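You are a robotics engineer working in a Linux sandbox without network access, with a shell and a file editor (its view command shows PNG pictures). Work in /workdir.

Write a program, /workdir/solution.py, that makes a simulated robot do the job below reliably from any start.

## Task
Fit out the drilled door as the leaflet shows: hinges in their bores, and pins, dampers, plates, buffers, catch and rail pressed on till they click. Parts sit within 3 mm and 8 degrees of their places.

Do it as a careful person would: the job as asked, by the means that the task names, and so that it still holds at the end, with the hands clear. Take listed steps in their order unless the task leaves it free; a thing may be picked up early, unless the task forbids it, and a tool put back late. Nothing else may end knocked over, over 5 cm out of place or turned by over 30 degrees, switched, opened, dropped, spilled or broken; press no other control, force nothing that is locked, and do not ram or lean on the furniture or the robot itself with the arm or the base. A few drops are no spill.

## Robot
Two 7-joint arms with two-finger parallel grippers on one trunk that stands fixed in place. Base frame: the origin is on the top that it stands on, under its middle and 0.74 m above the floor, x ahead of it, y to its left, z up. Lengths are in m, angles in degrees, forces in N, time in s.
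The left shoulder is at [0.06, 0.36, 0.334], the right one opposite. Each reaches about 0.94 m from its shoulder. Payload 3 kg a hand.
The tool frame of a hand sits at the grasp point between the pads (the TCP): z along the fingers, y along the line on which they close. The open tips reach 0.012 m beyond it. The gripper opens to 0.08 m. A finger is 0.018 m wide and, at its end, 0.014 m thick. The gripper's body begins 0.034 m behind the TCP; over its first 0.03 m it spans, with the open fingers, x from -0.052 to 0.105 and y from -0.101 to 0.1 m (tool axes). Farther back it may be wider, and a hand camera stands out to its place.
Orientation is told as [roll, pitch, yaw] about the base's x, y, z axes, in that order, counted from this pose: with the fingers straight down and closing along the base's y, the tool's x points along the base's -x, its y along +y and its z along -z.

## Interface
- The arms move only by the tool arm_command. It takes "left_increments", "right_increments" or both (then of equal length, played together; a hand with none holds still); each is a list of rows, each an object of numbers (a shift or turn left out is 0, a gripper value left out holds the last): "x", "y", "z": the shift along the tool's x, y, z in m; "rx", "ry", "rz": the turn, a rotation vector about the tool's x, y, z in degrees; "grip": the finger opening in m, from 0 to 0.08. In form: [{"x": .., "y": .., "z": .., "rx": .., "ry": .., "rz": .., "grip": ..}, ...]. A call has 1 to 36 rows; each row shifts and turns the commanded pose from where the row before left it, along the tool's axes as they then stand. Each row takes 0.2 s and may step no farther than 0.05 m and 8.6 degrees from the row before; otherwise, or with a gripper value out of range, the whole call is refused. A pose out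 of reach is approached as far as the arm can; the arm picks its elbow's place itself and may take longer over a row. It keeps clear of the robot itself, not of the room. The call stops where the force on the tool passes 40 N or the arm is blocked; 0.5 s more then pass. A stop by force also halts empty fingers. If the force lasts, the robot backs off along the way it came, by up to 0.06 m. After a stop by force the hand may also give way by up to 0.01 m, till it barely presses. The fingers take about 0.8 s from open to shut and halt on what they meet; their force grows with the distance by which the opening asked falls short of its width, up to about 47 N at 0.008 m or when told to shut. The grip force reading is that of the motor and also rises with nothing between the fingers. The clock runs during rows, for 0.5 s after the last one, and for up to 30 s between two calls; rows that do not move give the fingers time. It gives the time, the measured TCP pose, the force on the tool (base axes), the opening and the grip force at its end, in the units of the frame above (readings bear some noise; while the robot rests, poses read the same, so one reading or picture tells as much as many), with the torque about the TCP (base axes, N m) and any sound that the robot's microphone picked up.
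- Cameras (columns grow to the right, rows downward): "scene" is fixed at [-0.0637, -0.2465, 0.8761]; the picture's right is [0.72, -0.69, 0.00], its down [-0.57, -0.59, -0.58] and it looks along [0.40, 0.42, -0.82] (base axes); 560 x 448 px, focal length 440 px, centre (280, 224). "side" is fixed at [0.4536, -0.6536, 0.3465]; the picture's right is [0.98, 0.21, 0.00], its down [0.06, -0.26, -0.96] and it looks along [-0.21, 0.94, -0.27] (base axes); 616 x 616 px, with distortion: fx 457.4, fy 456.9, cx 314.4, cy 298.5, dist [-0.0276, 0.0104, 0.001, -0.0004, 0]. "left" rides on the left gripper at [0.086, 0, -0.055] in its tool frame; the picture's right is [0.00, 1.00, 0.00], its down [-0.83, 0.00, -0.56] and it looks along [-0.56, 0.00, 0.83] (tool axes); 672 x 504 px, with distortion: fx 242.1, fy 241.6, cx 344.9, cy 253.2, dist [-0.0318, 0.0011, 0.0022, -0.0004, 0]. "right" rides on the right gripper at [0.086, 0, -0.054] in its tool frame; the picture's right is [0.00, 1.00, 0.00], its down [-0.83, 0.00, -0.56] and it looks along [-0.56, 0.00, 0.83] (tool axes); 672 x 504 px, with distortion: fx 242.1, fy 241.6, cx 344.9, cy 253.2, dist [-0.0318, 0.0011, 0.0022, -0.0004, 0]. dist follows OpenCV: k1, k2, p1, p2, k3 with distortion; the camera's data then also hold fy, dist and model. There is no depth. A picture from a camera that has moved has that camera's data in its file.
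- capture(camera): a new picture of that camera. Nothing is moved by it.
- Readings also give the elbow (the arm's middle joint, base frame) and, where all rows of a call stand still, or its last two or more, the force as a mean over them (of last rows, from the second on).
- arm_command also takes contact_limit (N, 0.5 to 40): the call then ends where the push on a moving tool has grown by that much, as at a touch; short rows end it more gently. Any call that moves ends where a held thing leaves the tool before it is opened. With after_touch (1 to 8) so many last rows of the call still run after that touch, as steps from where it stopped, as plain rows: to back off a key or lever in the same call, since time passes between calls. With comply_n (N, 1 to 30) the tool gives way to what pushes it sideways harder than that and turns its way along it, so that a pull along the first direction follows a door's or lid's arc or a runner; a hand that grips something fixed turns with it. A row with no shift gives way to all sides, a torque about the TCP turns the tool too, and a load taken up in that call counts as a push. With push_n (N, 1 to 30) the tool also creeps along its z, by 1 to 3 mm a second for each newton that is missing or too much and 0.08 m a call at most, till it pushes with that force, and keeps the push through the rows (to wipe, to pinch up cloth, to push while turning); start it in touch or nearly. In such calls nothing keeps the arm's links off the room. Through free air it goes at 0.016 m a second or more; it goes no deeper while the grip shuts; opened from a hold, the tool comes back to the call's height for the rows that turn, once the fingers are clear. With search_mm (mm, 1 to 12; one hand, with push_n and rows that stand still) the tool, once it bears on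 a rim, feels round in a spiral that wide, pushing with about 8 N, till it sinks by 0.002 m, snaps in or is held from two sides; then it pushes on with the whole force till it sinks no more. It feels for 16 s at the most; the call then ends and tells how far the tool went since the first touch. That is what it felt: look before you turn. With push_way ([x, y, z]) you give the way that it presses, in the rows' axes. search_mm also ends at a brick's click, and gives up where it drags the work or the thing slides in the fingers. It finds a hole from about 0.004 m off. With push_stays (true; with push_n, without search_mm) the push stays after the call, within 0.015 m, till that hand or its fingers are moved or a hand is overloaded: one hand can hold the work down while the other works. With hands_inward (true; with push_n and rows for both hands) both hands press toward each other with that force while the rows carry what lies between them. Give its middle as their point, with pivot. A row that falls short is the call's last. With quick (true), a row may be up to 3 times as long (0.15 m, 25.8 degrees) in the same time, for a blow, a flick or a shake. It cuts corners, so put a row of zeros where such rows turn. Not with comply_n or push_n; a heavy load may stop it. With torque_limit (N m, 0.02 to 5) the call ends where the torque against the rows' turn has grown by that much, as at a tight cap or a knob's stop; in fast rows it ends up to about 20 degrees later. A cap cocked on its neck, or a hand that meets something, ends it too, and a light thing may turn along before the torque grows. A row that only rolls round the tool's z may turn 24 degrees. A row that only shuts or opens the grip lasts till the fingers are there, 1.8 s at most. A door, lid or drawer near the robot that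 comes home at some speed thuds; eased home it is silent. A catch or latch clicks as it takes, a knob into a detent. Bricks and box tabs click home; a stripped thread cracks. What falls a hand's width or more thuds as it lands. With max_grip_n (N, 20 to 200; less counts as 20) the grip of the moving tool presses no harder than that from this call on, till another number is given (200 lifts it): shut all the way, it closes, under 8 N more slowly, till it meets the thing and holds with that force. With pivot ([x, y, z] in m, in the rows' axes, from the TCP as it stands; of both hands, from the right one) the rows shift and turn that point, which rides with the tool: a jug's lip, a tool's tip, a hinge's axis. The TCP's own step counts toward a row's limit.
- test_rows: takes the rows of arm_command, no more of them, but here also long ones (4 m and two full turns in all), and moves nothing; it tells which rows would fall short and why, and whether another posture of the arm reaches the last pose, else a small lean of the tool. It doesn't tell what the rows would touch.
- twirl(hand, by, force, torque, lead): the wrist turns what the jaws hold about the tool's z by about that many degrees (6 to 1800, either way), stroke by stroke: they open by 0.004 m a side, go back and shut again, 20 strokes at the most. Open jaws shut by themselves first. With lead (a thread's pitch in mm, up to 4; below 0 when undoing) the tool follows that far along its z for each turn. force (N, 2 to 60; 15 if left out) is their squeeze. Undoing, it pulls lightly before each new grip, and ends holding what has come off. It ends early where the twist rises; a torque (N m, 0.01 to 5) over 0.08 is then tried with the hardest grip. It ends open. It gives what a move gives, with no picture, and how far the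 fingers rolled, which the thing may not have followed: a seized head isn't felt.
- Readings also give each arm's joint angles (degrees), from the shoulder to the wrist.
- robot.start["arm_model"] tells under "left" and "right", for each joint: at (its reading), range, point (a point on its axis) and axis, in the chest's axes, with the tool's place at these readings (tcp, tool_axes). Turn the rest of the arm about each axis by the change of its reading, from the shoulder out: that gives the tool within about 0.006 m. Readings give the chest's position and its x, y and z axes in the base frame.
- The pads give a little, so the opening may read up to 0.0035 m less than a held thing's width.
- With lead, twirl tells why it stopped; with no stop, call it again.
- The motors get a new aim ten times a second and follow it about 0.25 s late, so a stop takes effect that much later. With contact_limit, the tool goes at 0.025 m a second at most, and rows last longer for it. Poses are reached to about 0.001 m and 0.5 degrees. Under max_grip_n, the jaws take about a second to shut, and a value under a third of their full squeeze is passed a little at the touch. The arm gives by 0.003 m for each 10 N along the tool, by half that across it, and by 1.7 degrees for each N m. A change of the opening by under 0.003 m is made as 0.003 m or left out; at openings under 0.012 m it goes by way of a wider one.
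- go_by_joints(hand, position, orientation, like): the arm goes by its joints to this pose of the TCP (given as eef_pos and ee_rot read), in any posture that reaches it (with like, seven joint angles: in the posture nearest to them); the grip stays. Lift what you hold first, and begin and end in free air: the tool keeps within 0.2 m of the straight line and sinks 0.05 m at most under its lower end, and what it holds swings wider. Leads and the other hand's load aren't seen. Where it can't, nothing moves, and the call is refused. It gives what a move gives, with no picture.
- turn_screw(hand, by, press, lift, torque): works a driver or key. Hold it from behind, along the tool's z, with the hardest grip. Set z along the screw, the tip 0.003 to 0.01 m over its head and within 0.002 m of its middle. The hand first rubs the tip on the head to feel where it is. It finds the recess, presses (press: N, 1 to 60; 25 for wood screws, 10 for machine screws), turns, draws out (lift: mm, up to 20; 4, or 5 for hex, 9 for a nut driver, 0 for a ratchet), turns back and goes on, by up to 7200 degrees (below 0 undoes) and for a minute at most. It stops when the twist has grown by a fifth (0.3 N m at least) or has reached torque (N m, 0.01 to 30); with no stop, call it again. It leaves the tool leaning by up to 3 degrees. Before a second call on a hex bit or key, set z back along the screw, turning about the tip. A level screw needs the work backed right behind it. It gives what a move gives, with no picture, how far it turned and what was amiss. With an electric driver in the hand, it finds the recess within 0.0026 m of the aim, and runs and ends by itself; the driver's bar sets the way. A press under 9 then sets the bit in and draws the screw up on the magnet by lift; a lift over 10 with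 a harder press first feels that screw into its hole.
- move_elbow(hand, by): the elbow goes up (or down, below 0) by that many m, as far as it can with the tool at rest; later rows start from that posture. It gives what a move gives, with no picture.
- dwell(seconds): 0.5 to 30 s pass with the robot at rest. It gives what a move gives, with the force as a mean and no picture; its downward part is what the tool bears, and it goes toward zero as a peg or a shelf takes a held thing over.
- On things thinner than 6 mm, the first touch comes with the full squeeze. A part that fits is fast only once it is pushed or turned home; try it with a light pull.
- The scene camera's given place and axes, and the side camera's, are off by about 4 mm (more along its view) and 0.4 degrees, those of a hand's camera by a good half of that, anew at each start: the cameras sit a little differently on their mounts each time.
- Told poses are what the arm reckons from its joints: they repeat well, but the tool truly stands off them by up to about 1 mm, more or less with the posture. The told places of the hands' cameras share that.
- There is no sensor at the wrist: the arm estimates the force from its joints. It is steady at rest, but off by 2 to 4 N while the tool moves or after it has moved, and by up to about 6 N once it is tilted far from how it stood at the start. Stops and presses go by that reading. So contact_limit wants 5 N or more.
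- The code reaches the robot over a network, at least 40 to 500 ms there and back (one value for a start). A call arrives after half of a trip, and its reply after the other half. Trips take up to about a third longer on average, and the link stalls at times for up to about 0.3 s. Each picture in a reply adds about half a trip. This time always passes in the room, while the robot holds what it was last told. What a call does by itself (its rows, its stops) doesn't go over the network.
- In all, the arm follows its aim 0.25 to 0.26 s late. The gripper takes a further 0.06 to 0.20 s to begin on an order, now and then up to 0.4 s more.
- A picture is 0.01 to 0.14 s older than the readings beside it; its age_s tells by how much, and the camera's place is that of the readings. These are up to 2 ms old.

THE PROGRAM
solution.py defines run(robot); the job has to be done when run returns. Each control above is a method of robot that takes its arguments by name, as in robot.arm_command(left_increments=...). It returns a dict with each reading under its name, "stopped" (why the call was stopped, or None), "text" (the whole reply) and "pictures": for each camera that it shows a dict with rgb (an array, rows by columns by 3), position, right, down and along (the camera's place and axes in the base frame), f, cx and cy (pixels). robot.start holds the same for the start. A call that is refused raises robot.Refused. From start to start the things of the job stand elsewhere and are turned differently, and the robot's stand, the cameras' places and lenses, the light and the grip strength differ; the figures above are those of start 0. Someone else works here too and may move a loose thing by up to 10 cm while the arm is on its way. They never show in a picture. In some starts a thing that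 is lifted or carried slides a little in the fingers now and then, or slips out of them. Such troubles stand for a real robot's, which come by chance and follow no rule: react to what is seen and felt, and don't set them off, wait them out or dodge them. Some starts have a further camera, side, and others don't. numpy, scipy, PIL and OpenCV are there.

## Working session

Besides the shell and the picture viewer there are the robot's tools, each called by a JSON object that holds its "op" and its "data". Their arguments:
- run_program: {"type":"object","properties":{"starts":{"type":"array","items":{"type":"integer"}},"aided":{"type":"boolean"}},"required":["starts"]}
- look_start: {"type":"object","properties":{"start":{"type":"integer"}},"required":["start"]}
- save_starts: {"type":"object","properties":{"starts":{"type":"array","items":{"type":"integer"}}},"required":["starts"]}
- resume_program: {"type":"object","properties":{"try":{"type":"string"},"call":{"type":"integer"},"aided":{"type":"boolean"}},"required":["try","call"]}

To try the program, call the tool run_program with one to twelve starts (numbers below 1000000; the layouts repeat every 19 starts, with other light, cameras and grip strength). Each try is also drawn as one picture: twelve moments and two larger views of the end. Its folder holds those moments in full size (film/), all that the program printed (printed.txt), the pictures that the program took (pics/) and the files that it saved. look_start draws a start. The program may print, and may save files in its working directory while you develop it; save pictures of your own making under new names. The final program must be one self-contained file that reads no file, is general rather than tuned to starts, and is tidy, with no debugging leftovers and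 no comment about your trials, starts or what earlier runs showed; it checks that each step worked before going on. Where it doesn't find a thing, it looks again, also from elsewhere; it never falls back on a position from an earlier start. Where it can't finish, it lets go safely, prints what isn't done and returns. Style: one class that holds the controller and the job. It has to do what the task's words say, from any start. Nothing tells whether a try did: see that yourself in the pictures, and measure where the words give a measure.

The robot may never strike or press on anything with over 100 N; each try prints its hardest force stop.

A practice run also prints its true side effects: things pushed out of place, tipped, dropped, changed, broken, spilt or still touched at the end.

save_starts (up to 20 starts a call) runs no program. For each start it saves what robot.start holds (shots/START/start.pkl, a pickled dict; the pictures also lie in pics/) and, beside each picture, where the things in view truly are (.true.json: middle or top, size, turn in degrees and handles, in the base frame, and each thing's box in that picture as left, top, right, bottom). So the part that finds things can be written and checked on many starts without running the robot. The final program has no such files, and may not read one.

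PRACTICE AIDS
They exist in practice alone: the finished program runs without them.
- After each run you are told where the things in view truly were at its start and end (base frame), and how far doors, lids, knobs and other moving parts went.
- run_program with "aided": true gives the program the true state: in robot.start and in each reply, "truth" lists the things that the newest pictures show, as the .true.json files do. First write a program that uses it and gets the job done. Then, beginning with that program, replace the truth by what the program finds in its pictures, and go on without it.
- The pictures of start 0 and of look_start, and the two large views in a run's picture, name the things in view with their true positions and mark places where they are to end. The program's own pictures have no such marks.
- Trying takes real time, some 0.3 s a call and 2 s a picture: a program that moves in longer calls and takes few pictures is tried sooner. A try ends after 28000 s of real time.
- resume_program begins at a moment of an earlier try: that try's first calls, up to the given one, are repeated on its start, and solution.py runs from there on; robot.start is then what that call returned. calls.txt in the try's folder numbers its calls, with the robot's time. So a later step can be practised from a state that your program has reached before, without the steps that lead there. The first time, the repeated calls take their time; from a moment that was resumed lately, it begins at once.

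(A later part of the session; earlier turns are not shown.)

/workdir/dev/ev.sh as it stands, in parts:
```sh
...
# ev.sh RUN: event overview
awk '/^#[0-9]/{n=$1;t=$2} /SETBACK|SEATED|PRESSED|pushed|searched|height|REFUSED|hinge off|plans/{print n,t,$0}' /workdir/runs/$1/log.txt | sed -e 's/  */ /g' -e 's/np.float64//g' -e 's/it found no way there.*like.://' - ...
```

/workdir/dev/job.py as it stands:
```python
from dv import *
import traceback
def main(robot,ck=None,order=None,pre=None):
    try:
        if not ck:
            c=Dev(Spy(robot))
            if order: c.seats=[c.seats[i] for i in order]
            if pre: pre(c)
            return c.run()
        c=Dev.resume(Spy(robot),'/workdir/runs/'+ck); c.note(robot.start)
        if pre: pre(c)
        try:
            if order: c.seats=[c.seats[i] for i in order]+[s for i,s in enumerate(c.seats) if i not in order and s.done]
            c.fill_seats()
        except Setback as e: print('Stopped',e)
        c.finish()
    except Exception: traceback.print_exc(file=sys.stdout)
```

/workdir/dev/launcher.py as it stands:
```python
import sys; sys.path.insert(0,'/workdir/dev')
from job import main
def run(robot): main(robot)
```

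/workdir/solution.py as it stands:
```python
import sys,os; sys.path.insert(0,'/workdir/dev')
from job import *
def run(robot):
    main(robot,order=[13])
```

{"op": "run_program", "data": {"starts": [60,33,40,41,34,59,43,46,47,48], "aided": true}}

```text
start 60: the program ran to its end; ended at 226 s after 105 calls; force stops 0; side effects: none; picture: runs/026_start60/film.png
truly, at the start (base frame, m): cup hinge middle [0.305, 0.364, 0.035], turned 69.0 degrees; cup hinge middle [0.325, 0.145, 0.044], turned -90.0 degrees; hinge damper middle [0.503, 0.346, 0.011], turned -67.0 degrees; cross plate middle [0.236, 0.14, 0.021], turned -90.0 degrees; hinge damper middle [0.411, 0.218, 0.02], turned 32.0 degrees; cross plate middle [0.221, 0.245, 0.021], turned -166.0 degrees; locking pin middle [0.352, -0.313, 0.015], turned -83.0 degrees; locking pin middle [0.321, -0.378, 0.015], turned -115.0 degrees; locking pin middle [0.207, -0.381, 0.015], turned 157.0 degrees; locking pin middle [0.333, -0.345, 0.024], turned -90.0 degrees; door buffer middle [0.487, -0.368, 0.007], turned -150.0 degrees; door buffer middle [0.289, -0.518, 0.01], turned 19.0 degrees; catch button middle [0.367, -0.494, 0.011], turned 9.0 degrees; glove rail middle [0.31, -0.42, 0.04], turned 0.0 degrees; door leaflet middle [0.581, -0.099, 0.133], turned -91.0 degrees
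truly, at the end (base frame, m): cup hinge middle [0.305, 0.364, 0.035], turned 69.0 degrees; cup hinge middle [0.325, 0.145, 0.044], turned -90.0 degrees; hinge damper middle [0.503, 0.346, 0.011], turned -67.0 degrees; cross plate middle [0.236, 0.14, 0.021], turned -90.0 degrees; hinge damper middle [0.411, 0.219, 0.02], turned 32.0 degrees; cross plate middle [0.221, 0.245, 0.021], turned -166.0 degrees; locking pin middle [0.351, -0.313, 0.015], turned -173.0 degrees; locking pin middle [0.32, -0.377, 0.015], turned 156.0 degrees; locking pin middle [0.208, -0.38, 0.015], turned 68.0 degrees; locking pin middle [0.333, -0.345, 0.024], turned -90.0 degrees; door buffer middle [0.487, -0.368, 0.007], turned -150.0 degrees; door buffer middle [0.289, -0.518, 0.01], turned 19.0 degrees; catch button middle [0.367, -0.494, 0.011], turned 9.0 degrees; glove rail middle [0.265, -0.105, 0.042], turned 90.0 degrees
The door is fitted out.

start 33: the program ran to its end; ended at 245 s after 109 calls; force stops 0; side effects: none; picture: runs/026_start33/film.png
truly, at the start (base frame, m): cup hinge middle [0.298, 0.512, 0.016], turned 60.0 degrees; cup hinge middle [0.34, 0.35, 0.044], turned -116.0 degrees; hinge damper middle [0.287, 0.423, 0.02], turned 66.0 degrees; cross plate middle [0.236, 0.34, 0.021], turned -90.0 degrees; hinge damper middle [0.274, 0.487, 0.016], turned -157.0 degrees; cross plate middle [0.461, 0.378, 0.021], turned -87.0 degrees; locking pin middle [0.273, -0.174, 0.015], turned -9.0 degrees; locking pin middle [0.302, -0.174, 0.015], turned 150.0 degrees; locking pin middle [0.24, -0.184, 0.015], turned 126.0 degrees; locking pin middle [0.33, -0.17, 0.015], turned 93.0 degrees; door buffer middle [0.443, -0.118, 0.016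], turned -154.0 degrees; door buffer middle [0.343, -0.262, 0.016], turned -171.0 degrees; catch button middle [0.2, -0.281, 0.02], turned 34.0 degrees; glove rail middle [0.31, -0.22, 0.04], turned 0.0 degrees; door leaflet middle [0.573, 0.072, 0.133], turned -88.0 degrees
truly, at the end (base frame, m): cup hinge middle [0.298, 0.512, 0.016], turned 60.0 degrees; cup hinge middle [0.34, 0.35, 0.044], turned -116.0 degrees; hinge damper middle [0.287, 0.423, 0.02], turned 66.0 degrees; cross plate middle [0.236, 0.34, 0.021], turned -90.0 degrees; hinge damper middle [0.274, 0.487, 0.016], turned -157.0 degrees; cross plate middle [0.461, 0.378, 0.021], turned -87.0 degrees; locking pin middle [0.273, -0.174, 0.015], turned -9.0 degrees; locking pin middle [0.302, -0.174, 0.015], turned 150.0 degrees; locking pin middle [0.24, -0.184, 0.015], turned 126.0 degrees; locking pin middle [0.33, -0.17, 0.015], turned 93.0 degrees; door buffer middle [0.443, -0.118, 0.016], turned -154.0 degrees; door buffer middle [0.343, -0.262, 0.016], turned -171.0 degrees; catch button middle [0.2, -0.281, 0.02], turned 34.0 degrees; glove rail middle [0.265, 0.095, 0.042], turned -90.0 degrees; chopstick middle [0.176, -0.67, 0.002], turned -90.0 degrees; chopstick middle [0.16, -0.67, 0.002], turned -90.0 degrees
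The door is fitted out.

start 40: the program ran to its end; ended at 279 s after 109 calls; force stops 0; side effects: none; picture: runs/026_start40/film.png
truly, at the start (base frame, m): cup hinge middle [0.484, 0.429, 0.035], turned 140.0 degrees; cup hinge middle [0.358, 0.231, 0.044], turned 98.0 degrees; hinge damper middle [0.346, 0.449, 0.011], turned 136.0 degrees; cross plate middle [0.242, 0.279, 0.021], turned 21.0 degrees; hinge damper middle [0.359, 0.365, 0.02], turned -141.0 degrees; cross plate middle [0.46, 0.281, 0.021], turned 61.0 degrees; locking pin middle [0.315, -0.28, 0.015], turned -91.0 degrees; locking pin middle [0.331, -0.215, 0.015], turned -92.0 degrees; locking pin middle [0.206, -0.287, 0.015], turned 167.0 degrees; door buffer middle [0.438, -0.047, 0.016], turned -105.0 degrees; door buffer middle [0.421, -0.286, 0.016], turned 166.0 degrees; catch button middle [0.332, -0.397, 0.011], turned 89.0 degrees; glove rail middle [0.31, -0.32, 0.04], turned 0.0 degrees; door leaflet middle [0.571, -0.014, 0.133], turned -90.0 degrees; drilled door middle [0.29, -0.005, 0.018], turned -90.0 degrees; green kit board middle [0.31, -0.005, 0.013], turned -90.0 degrees
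truly, at the end (base frame, m): cup hinge middle [0.484, 0.429, 0.035], turned 140.0 degrees; cup hinge middle [0.358, 0.231, 0.044], turned 98.0 degrees; hinge damper middle [0.346, 0.449, 0.011], turned 136.0 degrees; cross plate middle [0.242, 0.279, 0.021], turned 21.0 degrees; hinge damper middle [0.359, 0.365, 0.02], turned -141.0 degrees; cross plate middle [0.46, 0.281, 0.021], turned 61.0 degrees; door buffer middle [0.435, -0.047, 0.016], turned 179.0 degrees; door buffer middle [0.421, -0.289, 0.016], turned -101.0 degrees; catch button middle [0.332, -0.397, 0.011], turned 89.0 degrees; glove rail middle [0.265, -0.005, 0.042], turned -90.0 degrees; chopstick middle [0.176, -0.77, 0.002], turned -90.0 degrees; chopstick middle [0.16, -0.77, 0.002], turned -90.0 degrees
The door is fitted out.

start 41: the program ran to its end; ended at 332 s after 157 calls; force stops 0; side effects: none; picture: runs/026_start41/film.png
truly, at the start (base frame, m): cup hinge middle [0.305, 0.364, 0.035], turned 69.0 degrees; cup hinge middle [0.325, 0.145, 0.044], turned -90.0 degrees; hinge damper middle [0.503, 0.346, 0.011], turned -67.0 degrees; cross plate middle [0.236, 0.14, 0.021], turned -90.0 degrees; hinge damper middle [0.411, 0.218, 0.02], turned 32.0 degrees; cross plate middle [0.221, 0.245, 0.021], turned -166.0 degrees; locking pin middle [0.352, -0.313, 0.015], turned -83.0 degrees; locking pin middle [0.321, -0.378, 0.015], turned -115.0 degrees; locking pin middle [0.207, -0.381, 0.015], turned 157.0 degrees; locking pin middle [0.333, -0.345, 0.024], turned -90.0 degrees; door buffer middle [0.487, -0.368, 0.007], turned -150.0 degrees; door buffer middle [0.289, -0.518, 0.01], turned 19.0 degrees; catch button middle [0.367, -0.494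, 0.011], turned 9.0 degrees; glove rail middle [0.31, -0.42, 0.04], turned 0.0 degrees; door leaflet middle [0.581, -0.099, 0.133], turned -91.0 degrees; green kit board middle [0.31, -0.105, 0.013], turned -90.0 degrees
truly, at the end (base frame, m): cup hinge middle [0.305, 0.364, 0.035], turned 69.0 degrees; cup hinge middle [0.325, 0.145, 0.044], turned -90.0 degrees; hinge damper middle [0.503, 0.346, 0.011], turned -67.0 degrees; cross plate middle [0.236, 0.14, 0.021], turned -90.0 degrees; hinge damper middle [0.411, 0.219, 0.02], turned 32.0 degrees; cross plate middle [0.221, 0.245, 0.021], turned -166.0 degrees; locking pin middle [0.351, -0.313, 0.015], turned -173.0 degrees; locking pin middle [0.32, -0.377, 0.015], turned 156.0 degrees; locking pin middle [0.208, -0.38, 0.015], turned 68.0 degrees; locking pin middle [0.333, -0.345, 0.024], turned -90.0 degrees; door buffer middle [0.487, -0.368, 0.007], turned -150.0 degrees; door buffer middle [0.289, -0.518, 0.01], turned 19.0 degrees; catch button middle [0.367, -0.494, 0.011], turned 9.0 degrees; glove rail middle [0.265, -0.105, 0.042], turned 90.0 degrees
The door is fitted out.

start 34: the program ran to its end; ended at 272 s after 128 calls; force stops 0; side effects: none; picture: runs/026_start34/film.png
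truly, at the start (base frame, m): cup hinge middle [0.385, 0.535, 0.035], turned -35.0 degrees; cup hinge middle [0.325, 0.345, 0.044], turned -90.0 degrees; hinge damper middle [0.149, 0.449, 0.018], turned -48.0 degrees; cross plate middle [0.222, 0.383, 0.021], turned 121.0 degrees; hinge damper middle [0.505, 0.361, 0.011], turned 107.0 degrees; cross plate middle [0.245, 0.476, 0.021], turned -137.0 degrees; locking pin middle [0.224, -0.172, 0.015], turned 127.0 degrees; locking pin middle [0.292, -0.174, 0.015], turned 170.0 degrees; locking pin middle [0.287, -0.145, 0.024], turned -90.0 degrees; locking pin middle [0.343, -0.19, 0.015], turned 101.0 degrees; door buffer middle [0.508, -0.152, 0.007], turned 42.0 degrees; door buffer middle [0.425, -0.042, 0.016], turned 124.0 degrees; catch button middle [0.261, -0.278, 0.02], turned -55.0 degrees; glove rail middle [0.31, -0.22, 0.04], turned 0.0 degrees; door leaflet middle [0.583, 0.097, 0.133], turned -90.0 degrees; drilled door middle [0.29, 0.095, 0.018], turned -90.0 degrees
truly, at the end (base frame, m): cup hinge middle [0.385, 0.535, 0.035], turned -35.0 degrees; cup hinge middle [0.325, 0.345, 0.044], turned -90.0 degrees; hinge damper middle [0.149, 0.449, 0.018], turned -48.0 degrees; cross plate middle [0.222, 0.383, 0.021], turned 121.0 degrees; hinge damper middle [0.505, 0.361, 0.011], turned 107.0 degrees; cross plate middle [0.245, 0.476, 0.021], turned -137.0 degrees; locking pin middle [0.224, -0.172, 0.015], turned 127.0 degrees; locking pin middle [0.292, -0.174, 0.015], turned 170.0 degrees; locking pin middle [0.287, -0.145, 0.024], turned -90.0 degrees; locking pin middle [0.433, -0.183, 0.015], turned -34.0 degrees; door buffer middle [0.508, -0.152, 0.007], turned 42.0 degrees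; door buffer middle [0.425, -0.042, 0.016], turned 124.0 degrees; catch button middle [0.261, -0.278, 0.02], turned -55.0 degrees; glove rail middle [0.265, 0.095, 0.042], turned -90.0 degrees; chopstick middle [0.176, -0.67, 0.002], turned -90.0 degrees; chopstick middle [0.16, -0.67, 0.002], turned -90.0 degrees
The door is fitted out.

start 59: the program ran to its end; ended at 249 s after 109 calls; force stops 0; side effects: none; picture: runs/026_start59/film.png
truly, at the start (base frame, m): cup hinge middle [0.484, 0.429, 0.035], turned 140.0 degrees; cup hinge middle [0.358, 0.231, 0.044], turned 98.0 degrees; hinge damper middle [0.346, 0.449, 0.011], turned 136.0 degrees; cross plate middle [0.242, 0.279, 0.021], turned 21.0 degrees; hinge damper middle [0.359, 0.365, 0.02], turned -141.0 degrees; cross plate middle [0.46, 0.281, 0.021], turned 61.0 degrees; locking pin middle [0.315, -0.28, 0.015], turned -91.0 degrees; locking pin middle [0.331, -0.215, 0.015], turned -92.0 degrees; locking pin middle [0.206, -0.287, 0.015], turned 167.0 degrees; locking pin middle [0.275, -0.292, 0.015], turned -118.0 degrees; door buffer middle [0.438, -0.047, 0.016], turned -105.0 degrees; door buffer middle [0.421, -0.286, 0.016], turned 166.0 degrees; catch button middle [0.332, -0.397, 0.011], turned 89.0 degrees; glove rail middle [0.31, -0.32, 0.04], turned 0.0 degrees; door leaflet middle [0.571, -0.014, 0.133], turned -90.0 degrees
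truly, at the end (base frame, m): cup hinge middle [0.484, 0.429, 0.035], turned 140.0 degrees; cup hinge middle [0.358, 0.231, 0.044], turned 98.0 degrees; hinge damper middle [0.346, 0.449, 0.011], turned 136.0 degrees; cross plate middle [0.242, 0.279, 0.021], turned 21.0 degrees; hinge damper middle [0.359, 0.365, 0.02], turned -141.0 degrees; cross plate middle [0.46, 0.281, 0.021], turned 61.0 degrees; locking pin middle [0.314, -0.28, 0.015], turned -180.0 degrees; locking pin middle [0.33, -0.215, 0.015], turned 179.0 degrees; locking pin middle [0.206, -0.286, 0.015], turned 78.0 degrees; locking pin middle [0.274, -0.291, 0.015], turned 153.0 degrees; door buffer middle [0.435, -0.047, 0.016], turned 179.0 degrees; door buffer middle [0.421, -0.289, 0.016], turned -101.0 degrees; catch button middle [0.332, -0.397, 0.011], turned 89.0 degrees; glove rail middle [0.265, -0.005, 0.042], turned -90.0 degrees; chopstick middle [0.176, -0.77, 0.002], turned -90.0 degrees; chopstick middle [0.16, -0.77, 0.002], turned -90.0 degrees
The door is fitted out.

start 43: the program ran to its end; ended at 242 s after 112 calls; force stops 0; side effects: none; picture: runs/026_start43/film.png
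truly, at the start (base frame, m): cup hinge middle [0.211, 0.521, 0.044], turned -74.0 degrees; cup hinge middle [0.327, 0.482, 0.044], turned 89.0 degrees; hinge damper middle [0.574, 0.454, 0.011], turned -99.0 degrees; cross plate middle [0.236, 0.44, 0.021], turned -90.0 degrees; hinge damper middle [0.274, 0.641, 0.011], turned 169.0 degrees; cross plate middle [0.447, 0.569, 0.021], turned -76.0 degrees; locking pin middle [0.342, -0.074, 0.015], turned 124.0 degrees; locking pin middle [0.326, -0.02, 0.015], turned 26.0 degrees; locking pin middle [0.184, -0.072, 0.015], turned 98.0 degrees; locking pin middle [0.141, -0.101, 0.006], turned -141.0 degrees; door buffer middle [0.385, -0.173, 0.016], turned 165.0 degrees; door buffer middle [0.437, -0.148, 0.016], turned 84.0 degrees; catch button middle [0.326, -0.2, 0.011], turned 151.0 degrees; glove rail middle [0.31, -0.12, 0.04], turned 0.0 degrees; door leaflet middle [0.576, 0.205, 0.133], turned -92.0 degrees; green kit board middle [0.31, 0.195, 0.013], turned -90.0 degrees
truly, at the end (base frame, m): cup hinge middle [0.211, 0.521, 0.044], turned -74.0 degrees; cup hinge middle [0.327, 0.482, 0.044], turned 89.0 degrees; hinge damper middle [0.574, 0.454, 0.011], turned -99.0 degrees; cross plate middle [0.236, 0.44, 0.021], turned -90.0 degrees; hinge damper middle [0.274, 0.641, 0.011], turned 169.0 degrees; cross plate middle [0.447, 0.569, 0.021], turned -76.0 degrees; locking pin middle [0.341, -0.074, 0.015], turned 170.0 degrees; locking pin middle [0.326, -0.019, 0.015], turned 65.0 degrees; locking pin middle [0.183, -0.071, 0.015], turned 126.0 degrees; locking pin middle [0.141, -0.101, 0.006], turned -141.0 degrees; door buffer middle [0.382, -0.172, 0.016], turned 163.0 degrees; door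 buffer middle [0.437, -0.145, 0.016], turned 87.0 degrees; catch button middle [0.326, -0.2, 0.011], turned 151.0 degrees; glove rail middle [0.265, 0.195, 0.042], turned -90.0 degrees; chopstick middle [0.176, -0.57, 0.002], turned -90.0 degrees; chopstick middle [0.16, -0.57, 0.002], turned -90.0 degrees
The door is fitted out.

start 46: the program ran to its end; ended at 233 s after 106 calls; force stops 0; side effects: none; picture: runs/026_start46/film.png
truly, at the start (base frame, m): cup hinge middle [0.383, 0.437, 0.044], turned 33.0 degrees; cup hinge middle [0.325, 0.345, 0.044], turned -90.0 degrees; hinge damper middle [0.434, 0.265, 0.02], turned -25.0 degrees; cross plate middle [0.236, 0.34, 0.021], turned -90.0 degrees; hinge damper middle [0.258, 0.534, 0.011], turned 84.0 degrees; cross plate middle [0.21, 0.454, 0.021], turned -123.0 degrees; locking pin middle [0.164, -0.19, 0.015], turned 173.0 degrees; locking pin middle [0.348, -0.187, 0.015], turned -72.0 degrees; locking pin middle [0.234, -0.181, 0.015], turned 34.0 degrees; locking pin middle [0.325, -0.117, 0.015], turned -174.0 degrees; door buffer middle [0.432, -0.007, 0.016], turned -20.0 degrees; door buffer middle [0.275, -0.277, 0.016], turned -159.0 degrees; catch button middle [0.351, -0.307, 0.011], turned 56.0 degrees; glove rail middle [0.31, -0.22, 0.04], turned 0.0 degrees; door leaflet middle [0.587, 0.091, 0.133], turned -90.0 degrees; drilled door middle [0.29, 0.095, 0.018], turned -90.0 degrees
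truly, at the end (base frame, m): cup hinge middle [0.383, 0.437, 0.044], turned 33.0 degrees; cup hinge middle [0.325, 0.345, 0.044], turned -90.0 degrees; hinge damper middle [0.434, 0.265, 0.02], turned -25.0 degrees; cross plate middle [0.236, 0.34, 0.021], turned -90.0 degrees; hinge damper middle [0.258, 0.534, 0.011], turned 84.0 degrees; cross plate middle [0.21, 0.454, 0.021], turned -123.0 degrees; locking pin middle [0.164, -0.189, 0.015], turned 84.0 degrees; locking pin middle [0.349, -0.187, 0.015], turned 18.0 degrees; locking pin middle [0.233, -0.18, 0.015], turned 123.0 degrees; locking pin middle [0.325, -0.116, 0.015], turned 97.0 degrees; door buffer middle [0.434, -0.004, 0.016], turned 65.0 degrees; door buffer middle [0.276, -0.279, 0.016], turned -62.0 degrees; catch button middle [0.351, -0.307, 0.011], turned 56.0 degrees; glove rail middle [0.265, 0.095, 0.042], turned -90.0 degrees; chopstick middle [0.176, -0.67, 0.002], turned -90.0 degrees; chopstick middle [0.16, -0.67, 0.002], turned -90.0 degrees
The door is fitted out.

start 47: the program ran to its end; ended at 255 s after 111 calls; force stops 0; side effects: none; picture: runs/026_start47/film.png
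truly, at the start (base frame, m): cup hinge middle [0.198, 0.598, 0.038], turned 166.0 degrees; cup hinge middle [0.34, 0.444, 0.044], turned -86.0 degrees; hinge damper middle [0.454, 0.473, 0.02], turned 126.0 degrees; cross plate middle [0.236, 0.44, 0.021], turned -90.0 degrees; hinge damper middle [0.434, 0.527, 0.02], turned -47.0 degrees; cross plate middle [0.353, 0.669, 0.012], turned 48.0 degrees; locking pin middle [0.241, -0.045, 0.024], turned -90.0 degrees; locking pin middle [0.338, -0.004, 0.015], turned 50.0 degrees; locking pin middle [0.345, -0.079, 0.015], turned 99.0 degrees; door buffer middle [0.29, -0.234, 0.007], turned 167.0 degrees; door buffer middle [0.142, -0.133, 0.007], turned 113.0 degrees; catch button middle [0.42, -0.165, 0.02], turned 161.0 degrees; glove rail middle [0.31, -0.12, 0.04], turned 0.0 degrees; door leaflet middle [0.565, 0.195, 0.133], turned -90.0 degrees; green kit board middle [0.31, 0.195, 0.013], turned -90.0 degrees; drilled door middle [0.29, 0.195, 0.018], turned -90.0 degrees
truly, at the end (base frame, m): cup hinge middle [0.198, 0.598, 0.038], turned 166.0 degrees; cup hinge middle [0.34, 0.444, 0.044], turned -86.0 degrees; hinge damper middle [0.454, 0.473, 0.02], turned 126.0 degrees; cross plate middle [0.236, 0.44, 0.021], turned -90.0 degrees; hinge damper middle [0.434, 0.527, 0.02], turned -47.0 degrees; cross plate middle [0.353, 0.669, 0.012], turned 48.0 degrees; locking pin middle [0.235, -0.088, 0.015], turned 143.0 degrees; locking pin middle [0.241, -0.045, 0.024], turned -90.0 degrees; locking pin middle [0.338, -0.004, 0.015], turned 50.0 degrees; locking pin middle [0.345, -0.079, 0.015], turned 99.0 degrees; door buffer middle [0.29, -0.234, 0.007], turned 167.0 degrees; door buffer middle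 [0.142, -0.133, 0.007], turned 113.0 degrees; catch button middle [0.42, -0.165, 0.02], turned 161.0 degrees; glove rail middle [0.265, 0.195, 0.042], turned -90.0 degrees; chopstick middle [0.176, -0.57, 0.002], turned -90.0 degrees; chopstick middle [0.16, -0.57, 0.002], turned -90.0 degrees
The door is fitted out.

start 48: the program ran to its end; ended at 276 s after 133 calls; force stops 0; side effects: none; picture: runs/026_start48/film.png
truly, at the start (base frame, m): cup hinge middle [0.375, 0.514, 0.035], turned 60.0 degrees; cup hinge middle [0.325, 0.345, 0.044], turned -90.0 degrees; hinge damper middle [0.2, 0.422, 0.02], turned 31.0 degrees; cross plate middle [0.236, 0.34, 0.021], turned -90.0 degrees; hinge damper middle [0.101, 0.506, 0.011], turned 104.0 degrees; cross plate middle [0.4, 0.365, 0.021], turned -127.0 degrees; locking pin middle [0.177, -0.173, 0.015], turned -9.0 degrees; locking pin middle [0.351, -0.118, 0.015], turned -67.0 degrees; locking pin middle [0.208, -0.174, 0.015], turned -51.0 degrees; locking pin middle [0.324, -0.168, 0.015], turned -9.0 degrees; door buffer middle [0.453, -0.17, 0.016], turned -166.0 degrees; door buffer middle [0.504, -0.207, 0.007], turned 158.0 degrees; catch button middle [0.439, -0.093, 0.02], turned 108.0 degrees; glove rail middle [0.31, -0.22, 0.04], turned 0.0 degrees; door leaflet middle [0.572, 0.11, 0.133], turned -92.0 degrees
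truly, at the end (base frame, m): cup hinge middle [0.375, 0.514, 0.035], turned 60.0 degrees; cup hinge middle [0.325, 0.345, 0.044], turned -90.0 degrees; hinge damper middle [0.2, 0.422, 0.02], turned 31.0 degrees; cross plate middle [0.236, 0.34, 0.021], turned -90.0 degrees; hinge damper middle [0.101, 0.506, 0.011], turned 104.0 degrees; cross plate middle [0.4, 0.365, 0.021], turned -127.0 degrees; locking pin middle [0.177, -0.172, 0.015], turned 80.0 degrees; locking pin middle [0.35, -0.118, 0.015], turned -156.0 degrees; locking pin middle [0.207, -0.175, 0.015], turned -141.0 degrees; locking pin middle [0.324, -0.167, 0.015], turned 80.0 degrees; door buffer middle [0.454, -0.173, 0.016], turned -72.0 degrees; door buffer middle [0.504, -0.207, 0.007], turned 158.0 degrees; catch button middle [0.439, -0.093, 0.02], turned 108.0 degrees; glove rail middle [0.265, 0.095, 0.042], turned -90.0 degrees; chopstick middle [0.176, -0.67, 0.002], turned -90.0 degrees; chopstick middle [0.16, -0.67, 0.002], turned -90.0 degrees
The door is fitted out.
```

```bash
cd /workdir; for s in 60 33 40 41 34 59 43 46 47 48; do echo "== $s"; grep -E "load rail|SETBACK|TRUTH|pushed|height|plans|inspect" runs/026_start$s/log.txt | sed -e 's/np.float64//g' -e 's/  */ /g' | cut -c1-150; done
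```

```text
== 60
 view 25 fetch/inspect/examine/close_views
 view 26 fetch/inspect/examine/close_views
 view 27 fetch/inspect/examine/close_views
 inspect rail rail 134.07 1.0 [ 311.3 -419.9 39.9]
 TRUTH rail [ 310. -420. 40.] yaw 0.0 tilt 0 mine-true [ 1.3 0.1 -0.1] my tilt 0 yaw 1
 plans rail [('l', 'M', 23.2), ('r', 'F', 4.2), ('r', 'M', 18.2)]
 load rail 1 127.85 [-0.4 2.6 -0.7] [-1.4 1.3 -0.4]
 TRUTH rail [ 264. -107. 114.] yaw 90.0 tilt 1 mine-true [ 0.5 -0.6 -0.3] my tilt 2 yaw -270
 load rail 1 112.13 [-0.2 -1.2 0.3] [ 1. -0.6 0.3]
 TRUTH rail [ 262. -105. 68.] yaw 91.0 tilt 3 mine-true [ 0.9 -0.2 -0.4] my tilt 1 yaw -269
 height 1.87 of 11
 pushed -0.11 [ 0.5 -0. ] 1
 TRUTH rail [ 265. -105. 42.] yaw 90.0 tilt 0 mine-true [-0.6 -0.1 -0.6] my tilt 0 yaw -90
== 33
 view 25 fetch/inspect/examine/close_views
 view 26 fetch/inspect/examine/close_views
 view 27 fetch/inspect/examine/close_views
 inspect rail rail 107.71 1.0 [ 309.9 -219.3 39.7]
 TRUTH rail [ 310. -220. 40.] yaw 0.0 tilt 0 mine-true [-0.1 0.7 -0.3] my tilt 0 yaw -0
 plans rail [('l', 'F', 2.6), ('l', 'M', 18.2), ('r', 'F', 2.9), ('r', 'M', 18.0)]
 load rail 1 72.98 [-1.6 -0.9 -1.5] [ 0. -1.1 0.1]
 TRUTH rail [277. 82. 115.] yaw -90.0 tilt 1 mine-true [-1.2 0.5 -1.6] my tilt 1 yaw -90
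 load rail 1 71.01 [-0.2 0.2 0.7] [ 0.7 0.3 -0.5]
 TRUTH rail [267. 95. 69.] yaw -90.0 tilt 2 mine-true [-1.4 1.4 -1.5] my tilt 1 yaw -91
 height 0.77 of 11
 pushed -0.63 [0.2 0.4] 1
 TRUTH rail [265. 95. 42.] yaw -90.0 tilt 0 mine-true [-1.1 0.7 -0.9] my tilt 0 yaw -90
== 40
 view 25 fetch/inspect/examine/close_views
 view 26 fetch/inspect/examine/close_views
 view 27 fetch/inspect/examine/close_views
 inspect rail rail 95.92 1.0 [ 310.8 -319.7 40. ]
 TRUTH rail [ 310. -320. 40.] yaw 0.0 tilt 0 mine-true [0.8 0.3 0. ] my tilt 0 yaw 0
 plans rail [('l', 'F', 3.8), ('l', 'M', 19.0), ('r', 'F', 4.4), ('r', 'M', 18.2)]
 load rail 1 87.83 [-1.7 0.3 -1.9] [-0.6 -4.3 0.4]
 TRUTH rail [265. -4. 115.] yaw -90.0 tilt 1 mine-true [-0.4 0.5 -1.4] my tilt 4 yaw -89
 load rail 1 108.38 [ 0. 0.1 -0.1] [ 0.8 1.1 -0.4]
 TRUTH rail [265. -5. 68.] yaw -90.0 tilt 3 mine-true [-0.5 0.7 -1.8] my tilt 1 yaw -90
 height -0.36 of 11
 pushed -1.84 [-1.2 -0.2] 1
 TRUTH rail [265. -5. 42.] yaw -90.0 tilt 0 mine-true [-0.3 0.3 -0.3] my tilt 0 yaw -90
== 41
 view 25 fetch/inspect/examine/close_views
 view 26 fetch/inspect/examine/close_views
 view 27 fetch/inspect/examine/close_views
 inspect rail rail 104.19 1.0 [ 311. -420.7 40.5]
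 TRUTH rail [ 310. -420. 40.] yaw 0.0 tilt 0 mine-true [ 1. -0.7 0.5] my tilt 0 yaw 0
 plans rail [('l', 'M', 23.1), ('r', 'F', 4.2), ('r', 'M', 18.2)]
 load rail 1 111.8 [ 0.3 1.9 -1.1] [-1.3 2. -0.8]
 TRUTH rail [ 265. -107. 114.] yaw 90.0 tilt 0 mine-true [ 0.8 -0.6 -0. ] my tilt 2 yaw 89
 load rail 1 100.1 [-0. -0.2 -0.2] [-0. 0.5 -0. ]
 TRUTH rail [ 265. -105. 67.] yaw 91.0 tilt 2 mine-true [ 1.4 -0.5 -0.6] my tilt 1 yaw -270
 height 10.08 of 11
 pushed 9.99 [0.5 0.6] 0
 SETBACK the rail does not go in
 load rail 1 110.44 [-0.1 -0.3 0.3] [-1.2 -1.5 0. ]
 TRUTH rail [251. -91. 116.] yaw 90.0 tilt 3 mine-true [ 1. -0.7 -0.2] my tilt 2 yaw 90
 load rail 1 96.1 [-0.4 0.4 -0.2] [-0.3 0.6 -0.4]
 TRUTH rail [ 264. -104. 66.] yaw 91.0 tilt 2 mine-true [ 1.4 -1. -0.1] my tilt 1 yaw 90
 height 10.16 of 11
 pushed 9.96 [0.2 0.6] 0
 SETBACK the rail does not go in
 load rail 1 116.09 [0.3 0.5 0.5] [-2. -1.4 -0.6]
 load rail 2 73.5 [-3.5 -1. -1.8] [-1.4 2.3 -1.4]
 load rail 1 56.85 [ 0.2 1.5 -0.1] [-0.9 1.3 -0.5]
 TRUTH rail [340. -29. 156.] yaw 10.0 tilt 68 mine-true [1.7 0.6 0.1] my tilt 68 yaw 45
 load rail 1 97.47 [0.1 1.5 0.2] [ 0.2 0.3 -0. ]
 TRUTH rail [ 265. -108. 67.] yaw 91.0 tilt 2 mine-true [ 0.5 -0.6 -0.1] my tilt 0 yaw -270
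 height 0.65 of 11
 pushed -0.93 [-0.5 0.2] 1
 TRUTH rail [ 265. -105. 42.] yaw 90.0 tilt 0 mine-true [ 0.6 -0.6 -0.5] my tilt 0 yaw -90
== 34
 view 25 fetch/inspect/examine/close_views
 view 26 fetch/inspect/examine/close_views
 view 27 fetch/inspect/examine/close_views
 inspect rail rail 94.22 1.0 [ 310.5 -219.4 40. ]
 TRUTH rail [ 310. -220. 40.] yaw 0.0 tilt 0 mine-true [0.5 0.6 0. ] my tilt 0 yaw -1
 plans rail [('l', 'F', 2.5), ('l', 'M', 18.2), ('r', 'F', 2.9), ('r', 'M', 18.0)]
 load rail 1 81.08 [-1.2 0.9 -1.2] [-1.7 -0.3 0.6]
 TRUTH rail [278. 84. 115.] yaw -90.0 tilt 1 mine-true [-0.9 0.1 -1.2] my tilt 2 yaw -89
 load rail 1 60.67 [ 0.1 0.2 -0. ] [ 0.7 8.1 -0.4]
 TRUTH rail [267. 96. 68.] yaw -91.0 tilt 2 mine-true [-3.7 0.3 -0.8] my tilt 8 yaw -91
 height 10.02 of 11
 pushed 9.92 [ 0.9 -0.2] 0
 SETBACK the rail does not go in
 load rail 1 101.4 [-0.1 -0.3 0.1] [-0.8 -7.6 0.2]
 TRUTH rail [279. 83. 117.] yaw -90.0 tilt 6 mine-true [-1. 0.5 -1.6] my tilt 8 yaw -90
 load rail 1 62.12 [-0.3 0.2 -2.2] [-2.6 5. 0.8]
 TRUTH rail [265. 96. 67.] yaw -90.0 tilt 2 mine-true [-3.8 -0.9 -3.1] my tilt 6 yaw -90
 height 6.34 of 11
 pushed -3.76 [-0.2 0. ] 1
 TRUTH rail [265. 95. 42.] yaw -90.0 tilt 0 mine-true [-0.7 1.1 -0.2] my tilt 0 yaw -90
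== 59
 view 25 fetch/inspect/examine/close_views
 view 26 fetch/inspect/examine/close_views
 view 27 fetch/inspect/examine/close_views
 inspect rail rail 119.9 1.0 [ 309.5 -320.6 40.2]
 TRUTH rail [ 310. -320. 40.] yaw 0.0 tilt 0 mine-true [-0.5 -0.6 0.2] my tilt 0 yaw -0
 plans rail [('l', 'F', 3.9), ('l', 'M', 19.0), ('r', 'F', 4.4), ('r', 'M', 18.3)]
 load rail 1 85.26 [-1.7 -1. -2.2] [-0.8 -3.4 0.1]
 TRUTH rail [265. -6. 114.] yaw -90.0 tilt 1 mine-true [-0.2 -0.1 -0.8] my tilt 3 yaw -90
 load rail 1 102.25 [-0.2 -0.4 0.1] [ 0.8 0.8 -0.3]
 TRUTH rail [266. -5. 68.] yaw -90.0 tilt 2 mine-true [-0.8 -0.7 -1.2] my tilt 1 yaw -90
 height 0.07 of 11
 pushed -1.72 [-0.7 0. ] 1
 TRUTH rail [265. -5. 42.] yaw -90.0 tilt 0 mine-true [-0.7 -0.7 -0.3] my tilt 0 yaw -90
== 43
 view 25 fetch/inspect/examine/close_views
 view 26 fetch/inspect/examine/close_views
 view 27 fetch/inspect/examine/close_views
 inspect rail rail 103.67 1.0 [ 311.2 -120.5 39.3]
 TRUTH rail [ 310. -120. 40.] yaw 0.0 tilt 0 mine-true [ 1.2 -0.5 -0.7] my tilt 0 yaw -1
 plans rail [('l', 'F', 3.8), ('l', 'M', 17.8), ('r', 'F', 2.3), ('r', 'M', 17.9)]
 load rail 1 73.37 [-1.2 0.8 -2.1] [ 0.6 -3.9 0. ]
 TRUTH rail [266. 195. 116.] yaw -90.0 tilt 1 mine-true [-0.5 0.3 -2.8] my tilt 4 yaw -90
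 load rail 1 58.9 [-0.1 -0.3 0.4] [-0.3 -0. 0.1]
 TRUTH rail [265. 194. 69.] yaw -90.0 tilt 3 mine-true [-0.5 0.1 -1.7] my tilt 0 yaw -90
 height -0.44 of 11
 pushed -1.64 [-1.5 -0.1] 1
 TRUTH rail [265. 195. 42.] yaw -90.0 tilt 0 mine-true [ 1. 0.5 -0.5] my tilt 0 yaw -90
== 46
 view 25 fetch/inspect/examine/close_views
 view 26 fetch/inspect/examine/close_views
 view 27 fetch/inspect/examine/close_views
 inspect rail rail 122.15 1.0 [ 309.1 -220.8 40.3]
 TRUTH rail [ 310. -220. 40.] yaw 0.0 tilt 0 mine-true [-0.9 -0.8 0.3] my tilt 0 yaw -0
 plans rail [('l', 'F', 2.5), ('l', 'M', 18.2), ('r', 'F', 2.9), ('r', 'M', 18.0)]
 load rail 1 93.11 [-0.2 -2. -1.8] [ 0.2 -4.7 -0.5]
 TRUTH rail [279. 81. 115.] yaw -90.0 tilt 3 mine-true [ 0.3 -0.8 -1.7] my tilt 5 yaw -91
 load rail 1 78.97 [-0.4 0.1 0.7] [ 0.2 0.2 -0.3]
 TRUTH rail [266. 95. 68.] yaw -90.0 tilt 2 mine-true [-0.2 -1.3 -0.9] my tilt 0 yaw -91
 height 0.1 of 11
 pushed -1.4 [-1.4 0.3] 1
 TRUTH rail [265. 95. 42.] yaw -90.0 tilt 0 mine-true [ 1.1 -2.4 -0.2] my tilt 0 yaw -90
== 47
 view 25 fetch/inspect/examine/close_views
 view 26 fetch/inspect/examine/close_views
 view 27 fetch/inspect/examine/close_views
 inspect rail rail 128.87 1.0 [ 307.9 -121.4 40.1]
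 TRUTH rail [ 310. -120. 40.] yaw 0.0 tilt 0 mine-true [-2.1 -1.4 0.1] my tilt 0 yaw -0
 plans rail [('l', 'F', 3.8), ('l', 'M', 17.8), ('r', 'F', 2.3), ('r', 'M', 17.9)]
 load rail 1 78.06 [-1. 0.5 -2.4] [-1.3 0.6 -0.2]
 TRUTH rail [264. 194. 116.] yaw -90.0 tilt 3 mine-true [-0.2 1.1 -2.9] my tilt 2 yaw -90
 load rail 1 53.52 [-0.5 -0.1 -0.1] [-0.7 0.2 0.5]
 TRUTH rail [266. 194. 70.] yaw -90.0 tilt 2 mine-true [-0.2 0.7 -3.2] my tilt 1 yaw -90
 height -0.1 of 11
 pushed -2.59 [-0.8 0.7] 1
 TRUTH rail [265. 195. 42.] yaw -90.0 tilt 0 mine-true [ 0.3 0.1 -0.3] my tilt 0 yaw -90
== 48
 view 25 fetch/inspect/examine/close_views
 view 26 fetch/inspect/examine/close_views
 view 27 fetch/inspect/examine/close_views
 inspect rail rail 85.63 1.0 [ 310.7 -219.9 40.1]
 TRUTH rail [ 310. -220. 40.] yaw 0.0 tilt 0 mine-true [0.7 0.1 0.1] my tilt 0 yaw -1
 plans rail [('l', 'F', 2.5), ('l', 'M', 18.2), ('r', 'F', 2.9), ('r', 'M', 18.0)]
 load rail 1 84.06 [-1.2 0.7 -1. ] [-0.5 -0.7 0.2]
 TRUTH rail [267. 96. 115.] yaw -90.0 tilt 1 mine-true [-0.9 0.4 -0.4] my tilt 1 yaw -90
 load rail 1 69.04 [ 0.1 0.4 -0.4] [ 0.6 0.4 -0.3]
 TRUTH rail [267. 95. 67.] yaw -91.0 tilt 1 mine-true [-0.6 1.1 -0.8] my tilt 1 yaw -91
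 height 9.43 of 11
 pushed 8.73 [ 2.8 -0.2] 0
 SETBACK the rail does not go in
 load rail 1 100.67 [-0.1 -0.4 0.4] [-0.1 7.9 0.2]
 TRUTH rail [275. 96. 117.] yaw -90.0 tilt 9 mine-true [-1.1 1.2 -0.8] my tilt 8 yaw -90
 load rail 1 85.51 [0.5 0.3 0.1] [-0.2 -0.6 -0. ]
 TRUTH rail [264. 96. 68.] yaw -90.0 tilt 1 mine-true [-0.9 0.8 -1.1] my tilt 1 yaw -90
 height -0.22 of 11
 pushed -2.52 [-0.8 -0.3] 1
 TRUTH rail [265. 95. 42.] yaw -90.0 tilt 0 mine-true [-0.9 1.7 -0.1] my tilt 0 yaw -90
```

```bash
cd /workdir; cp dev/launcher.py solution.py; cp -r dev/src dev/src_026
```

```text
(no output)
```

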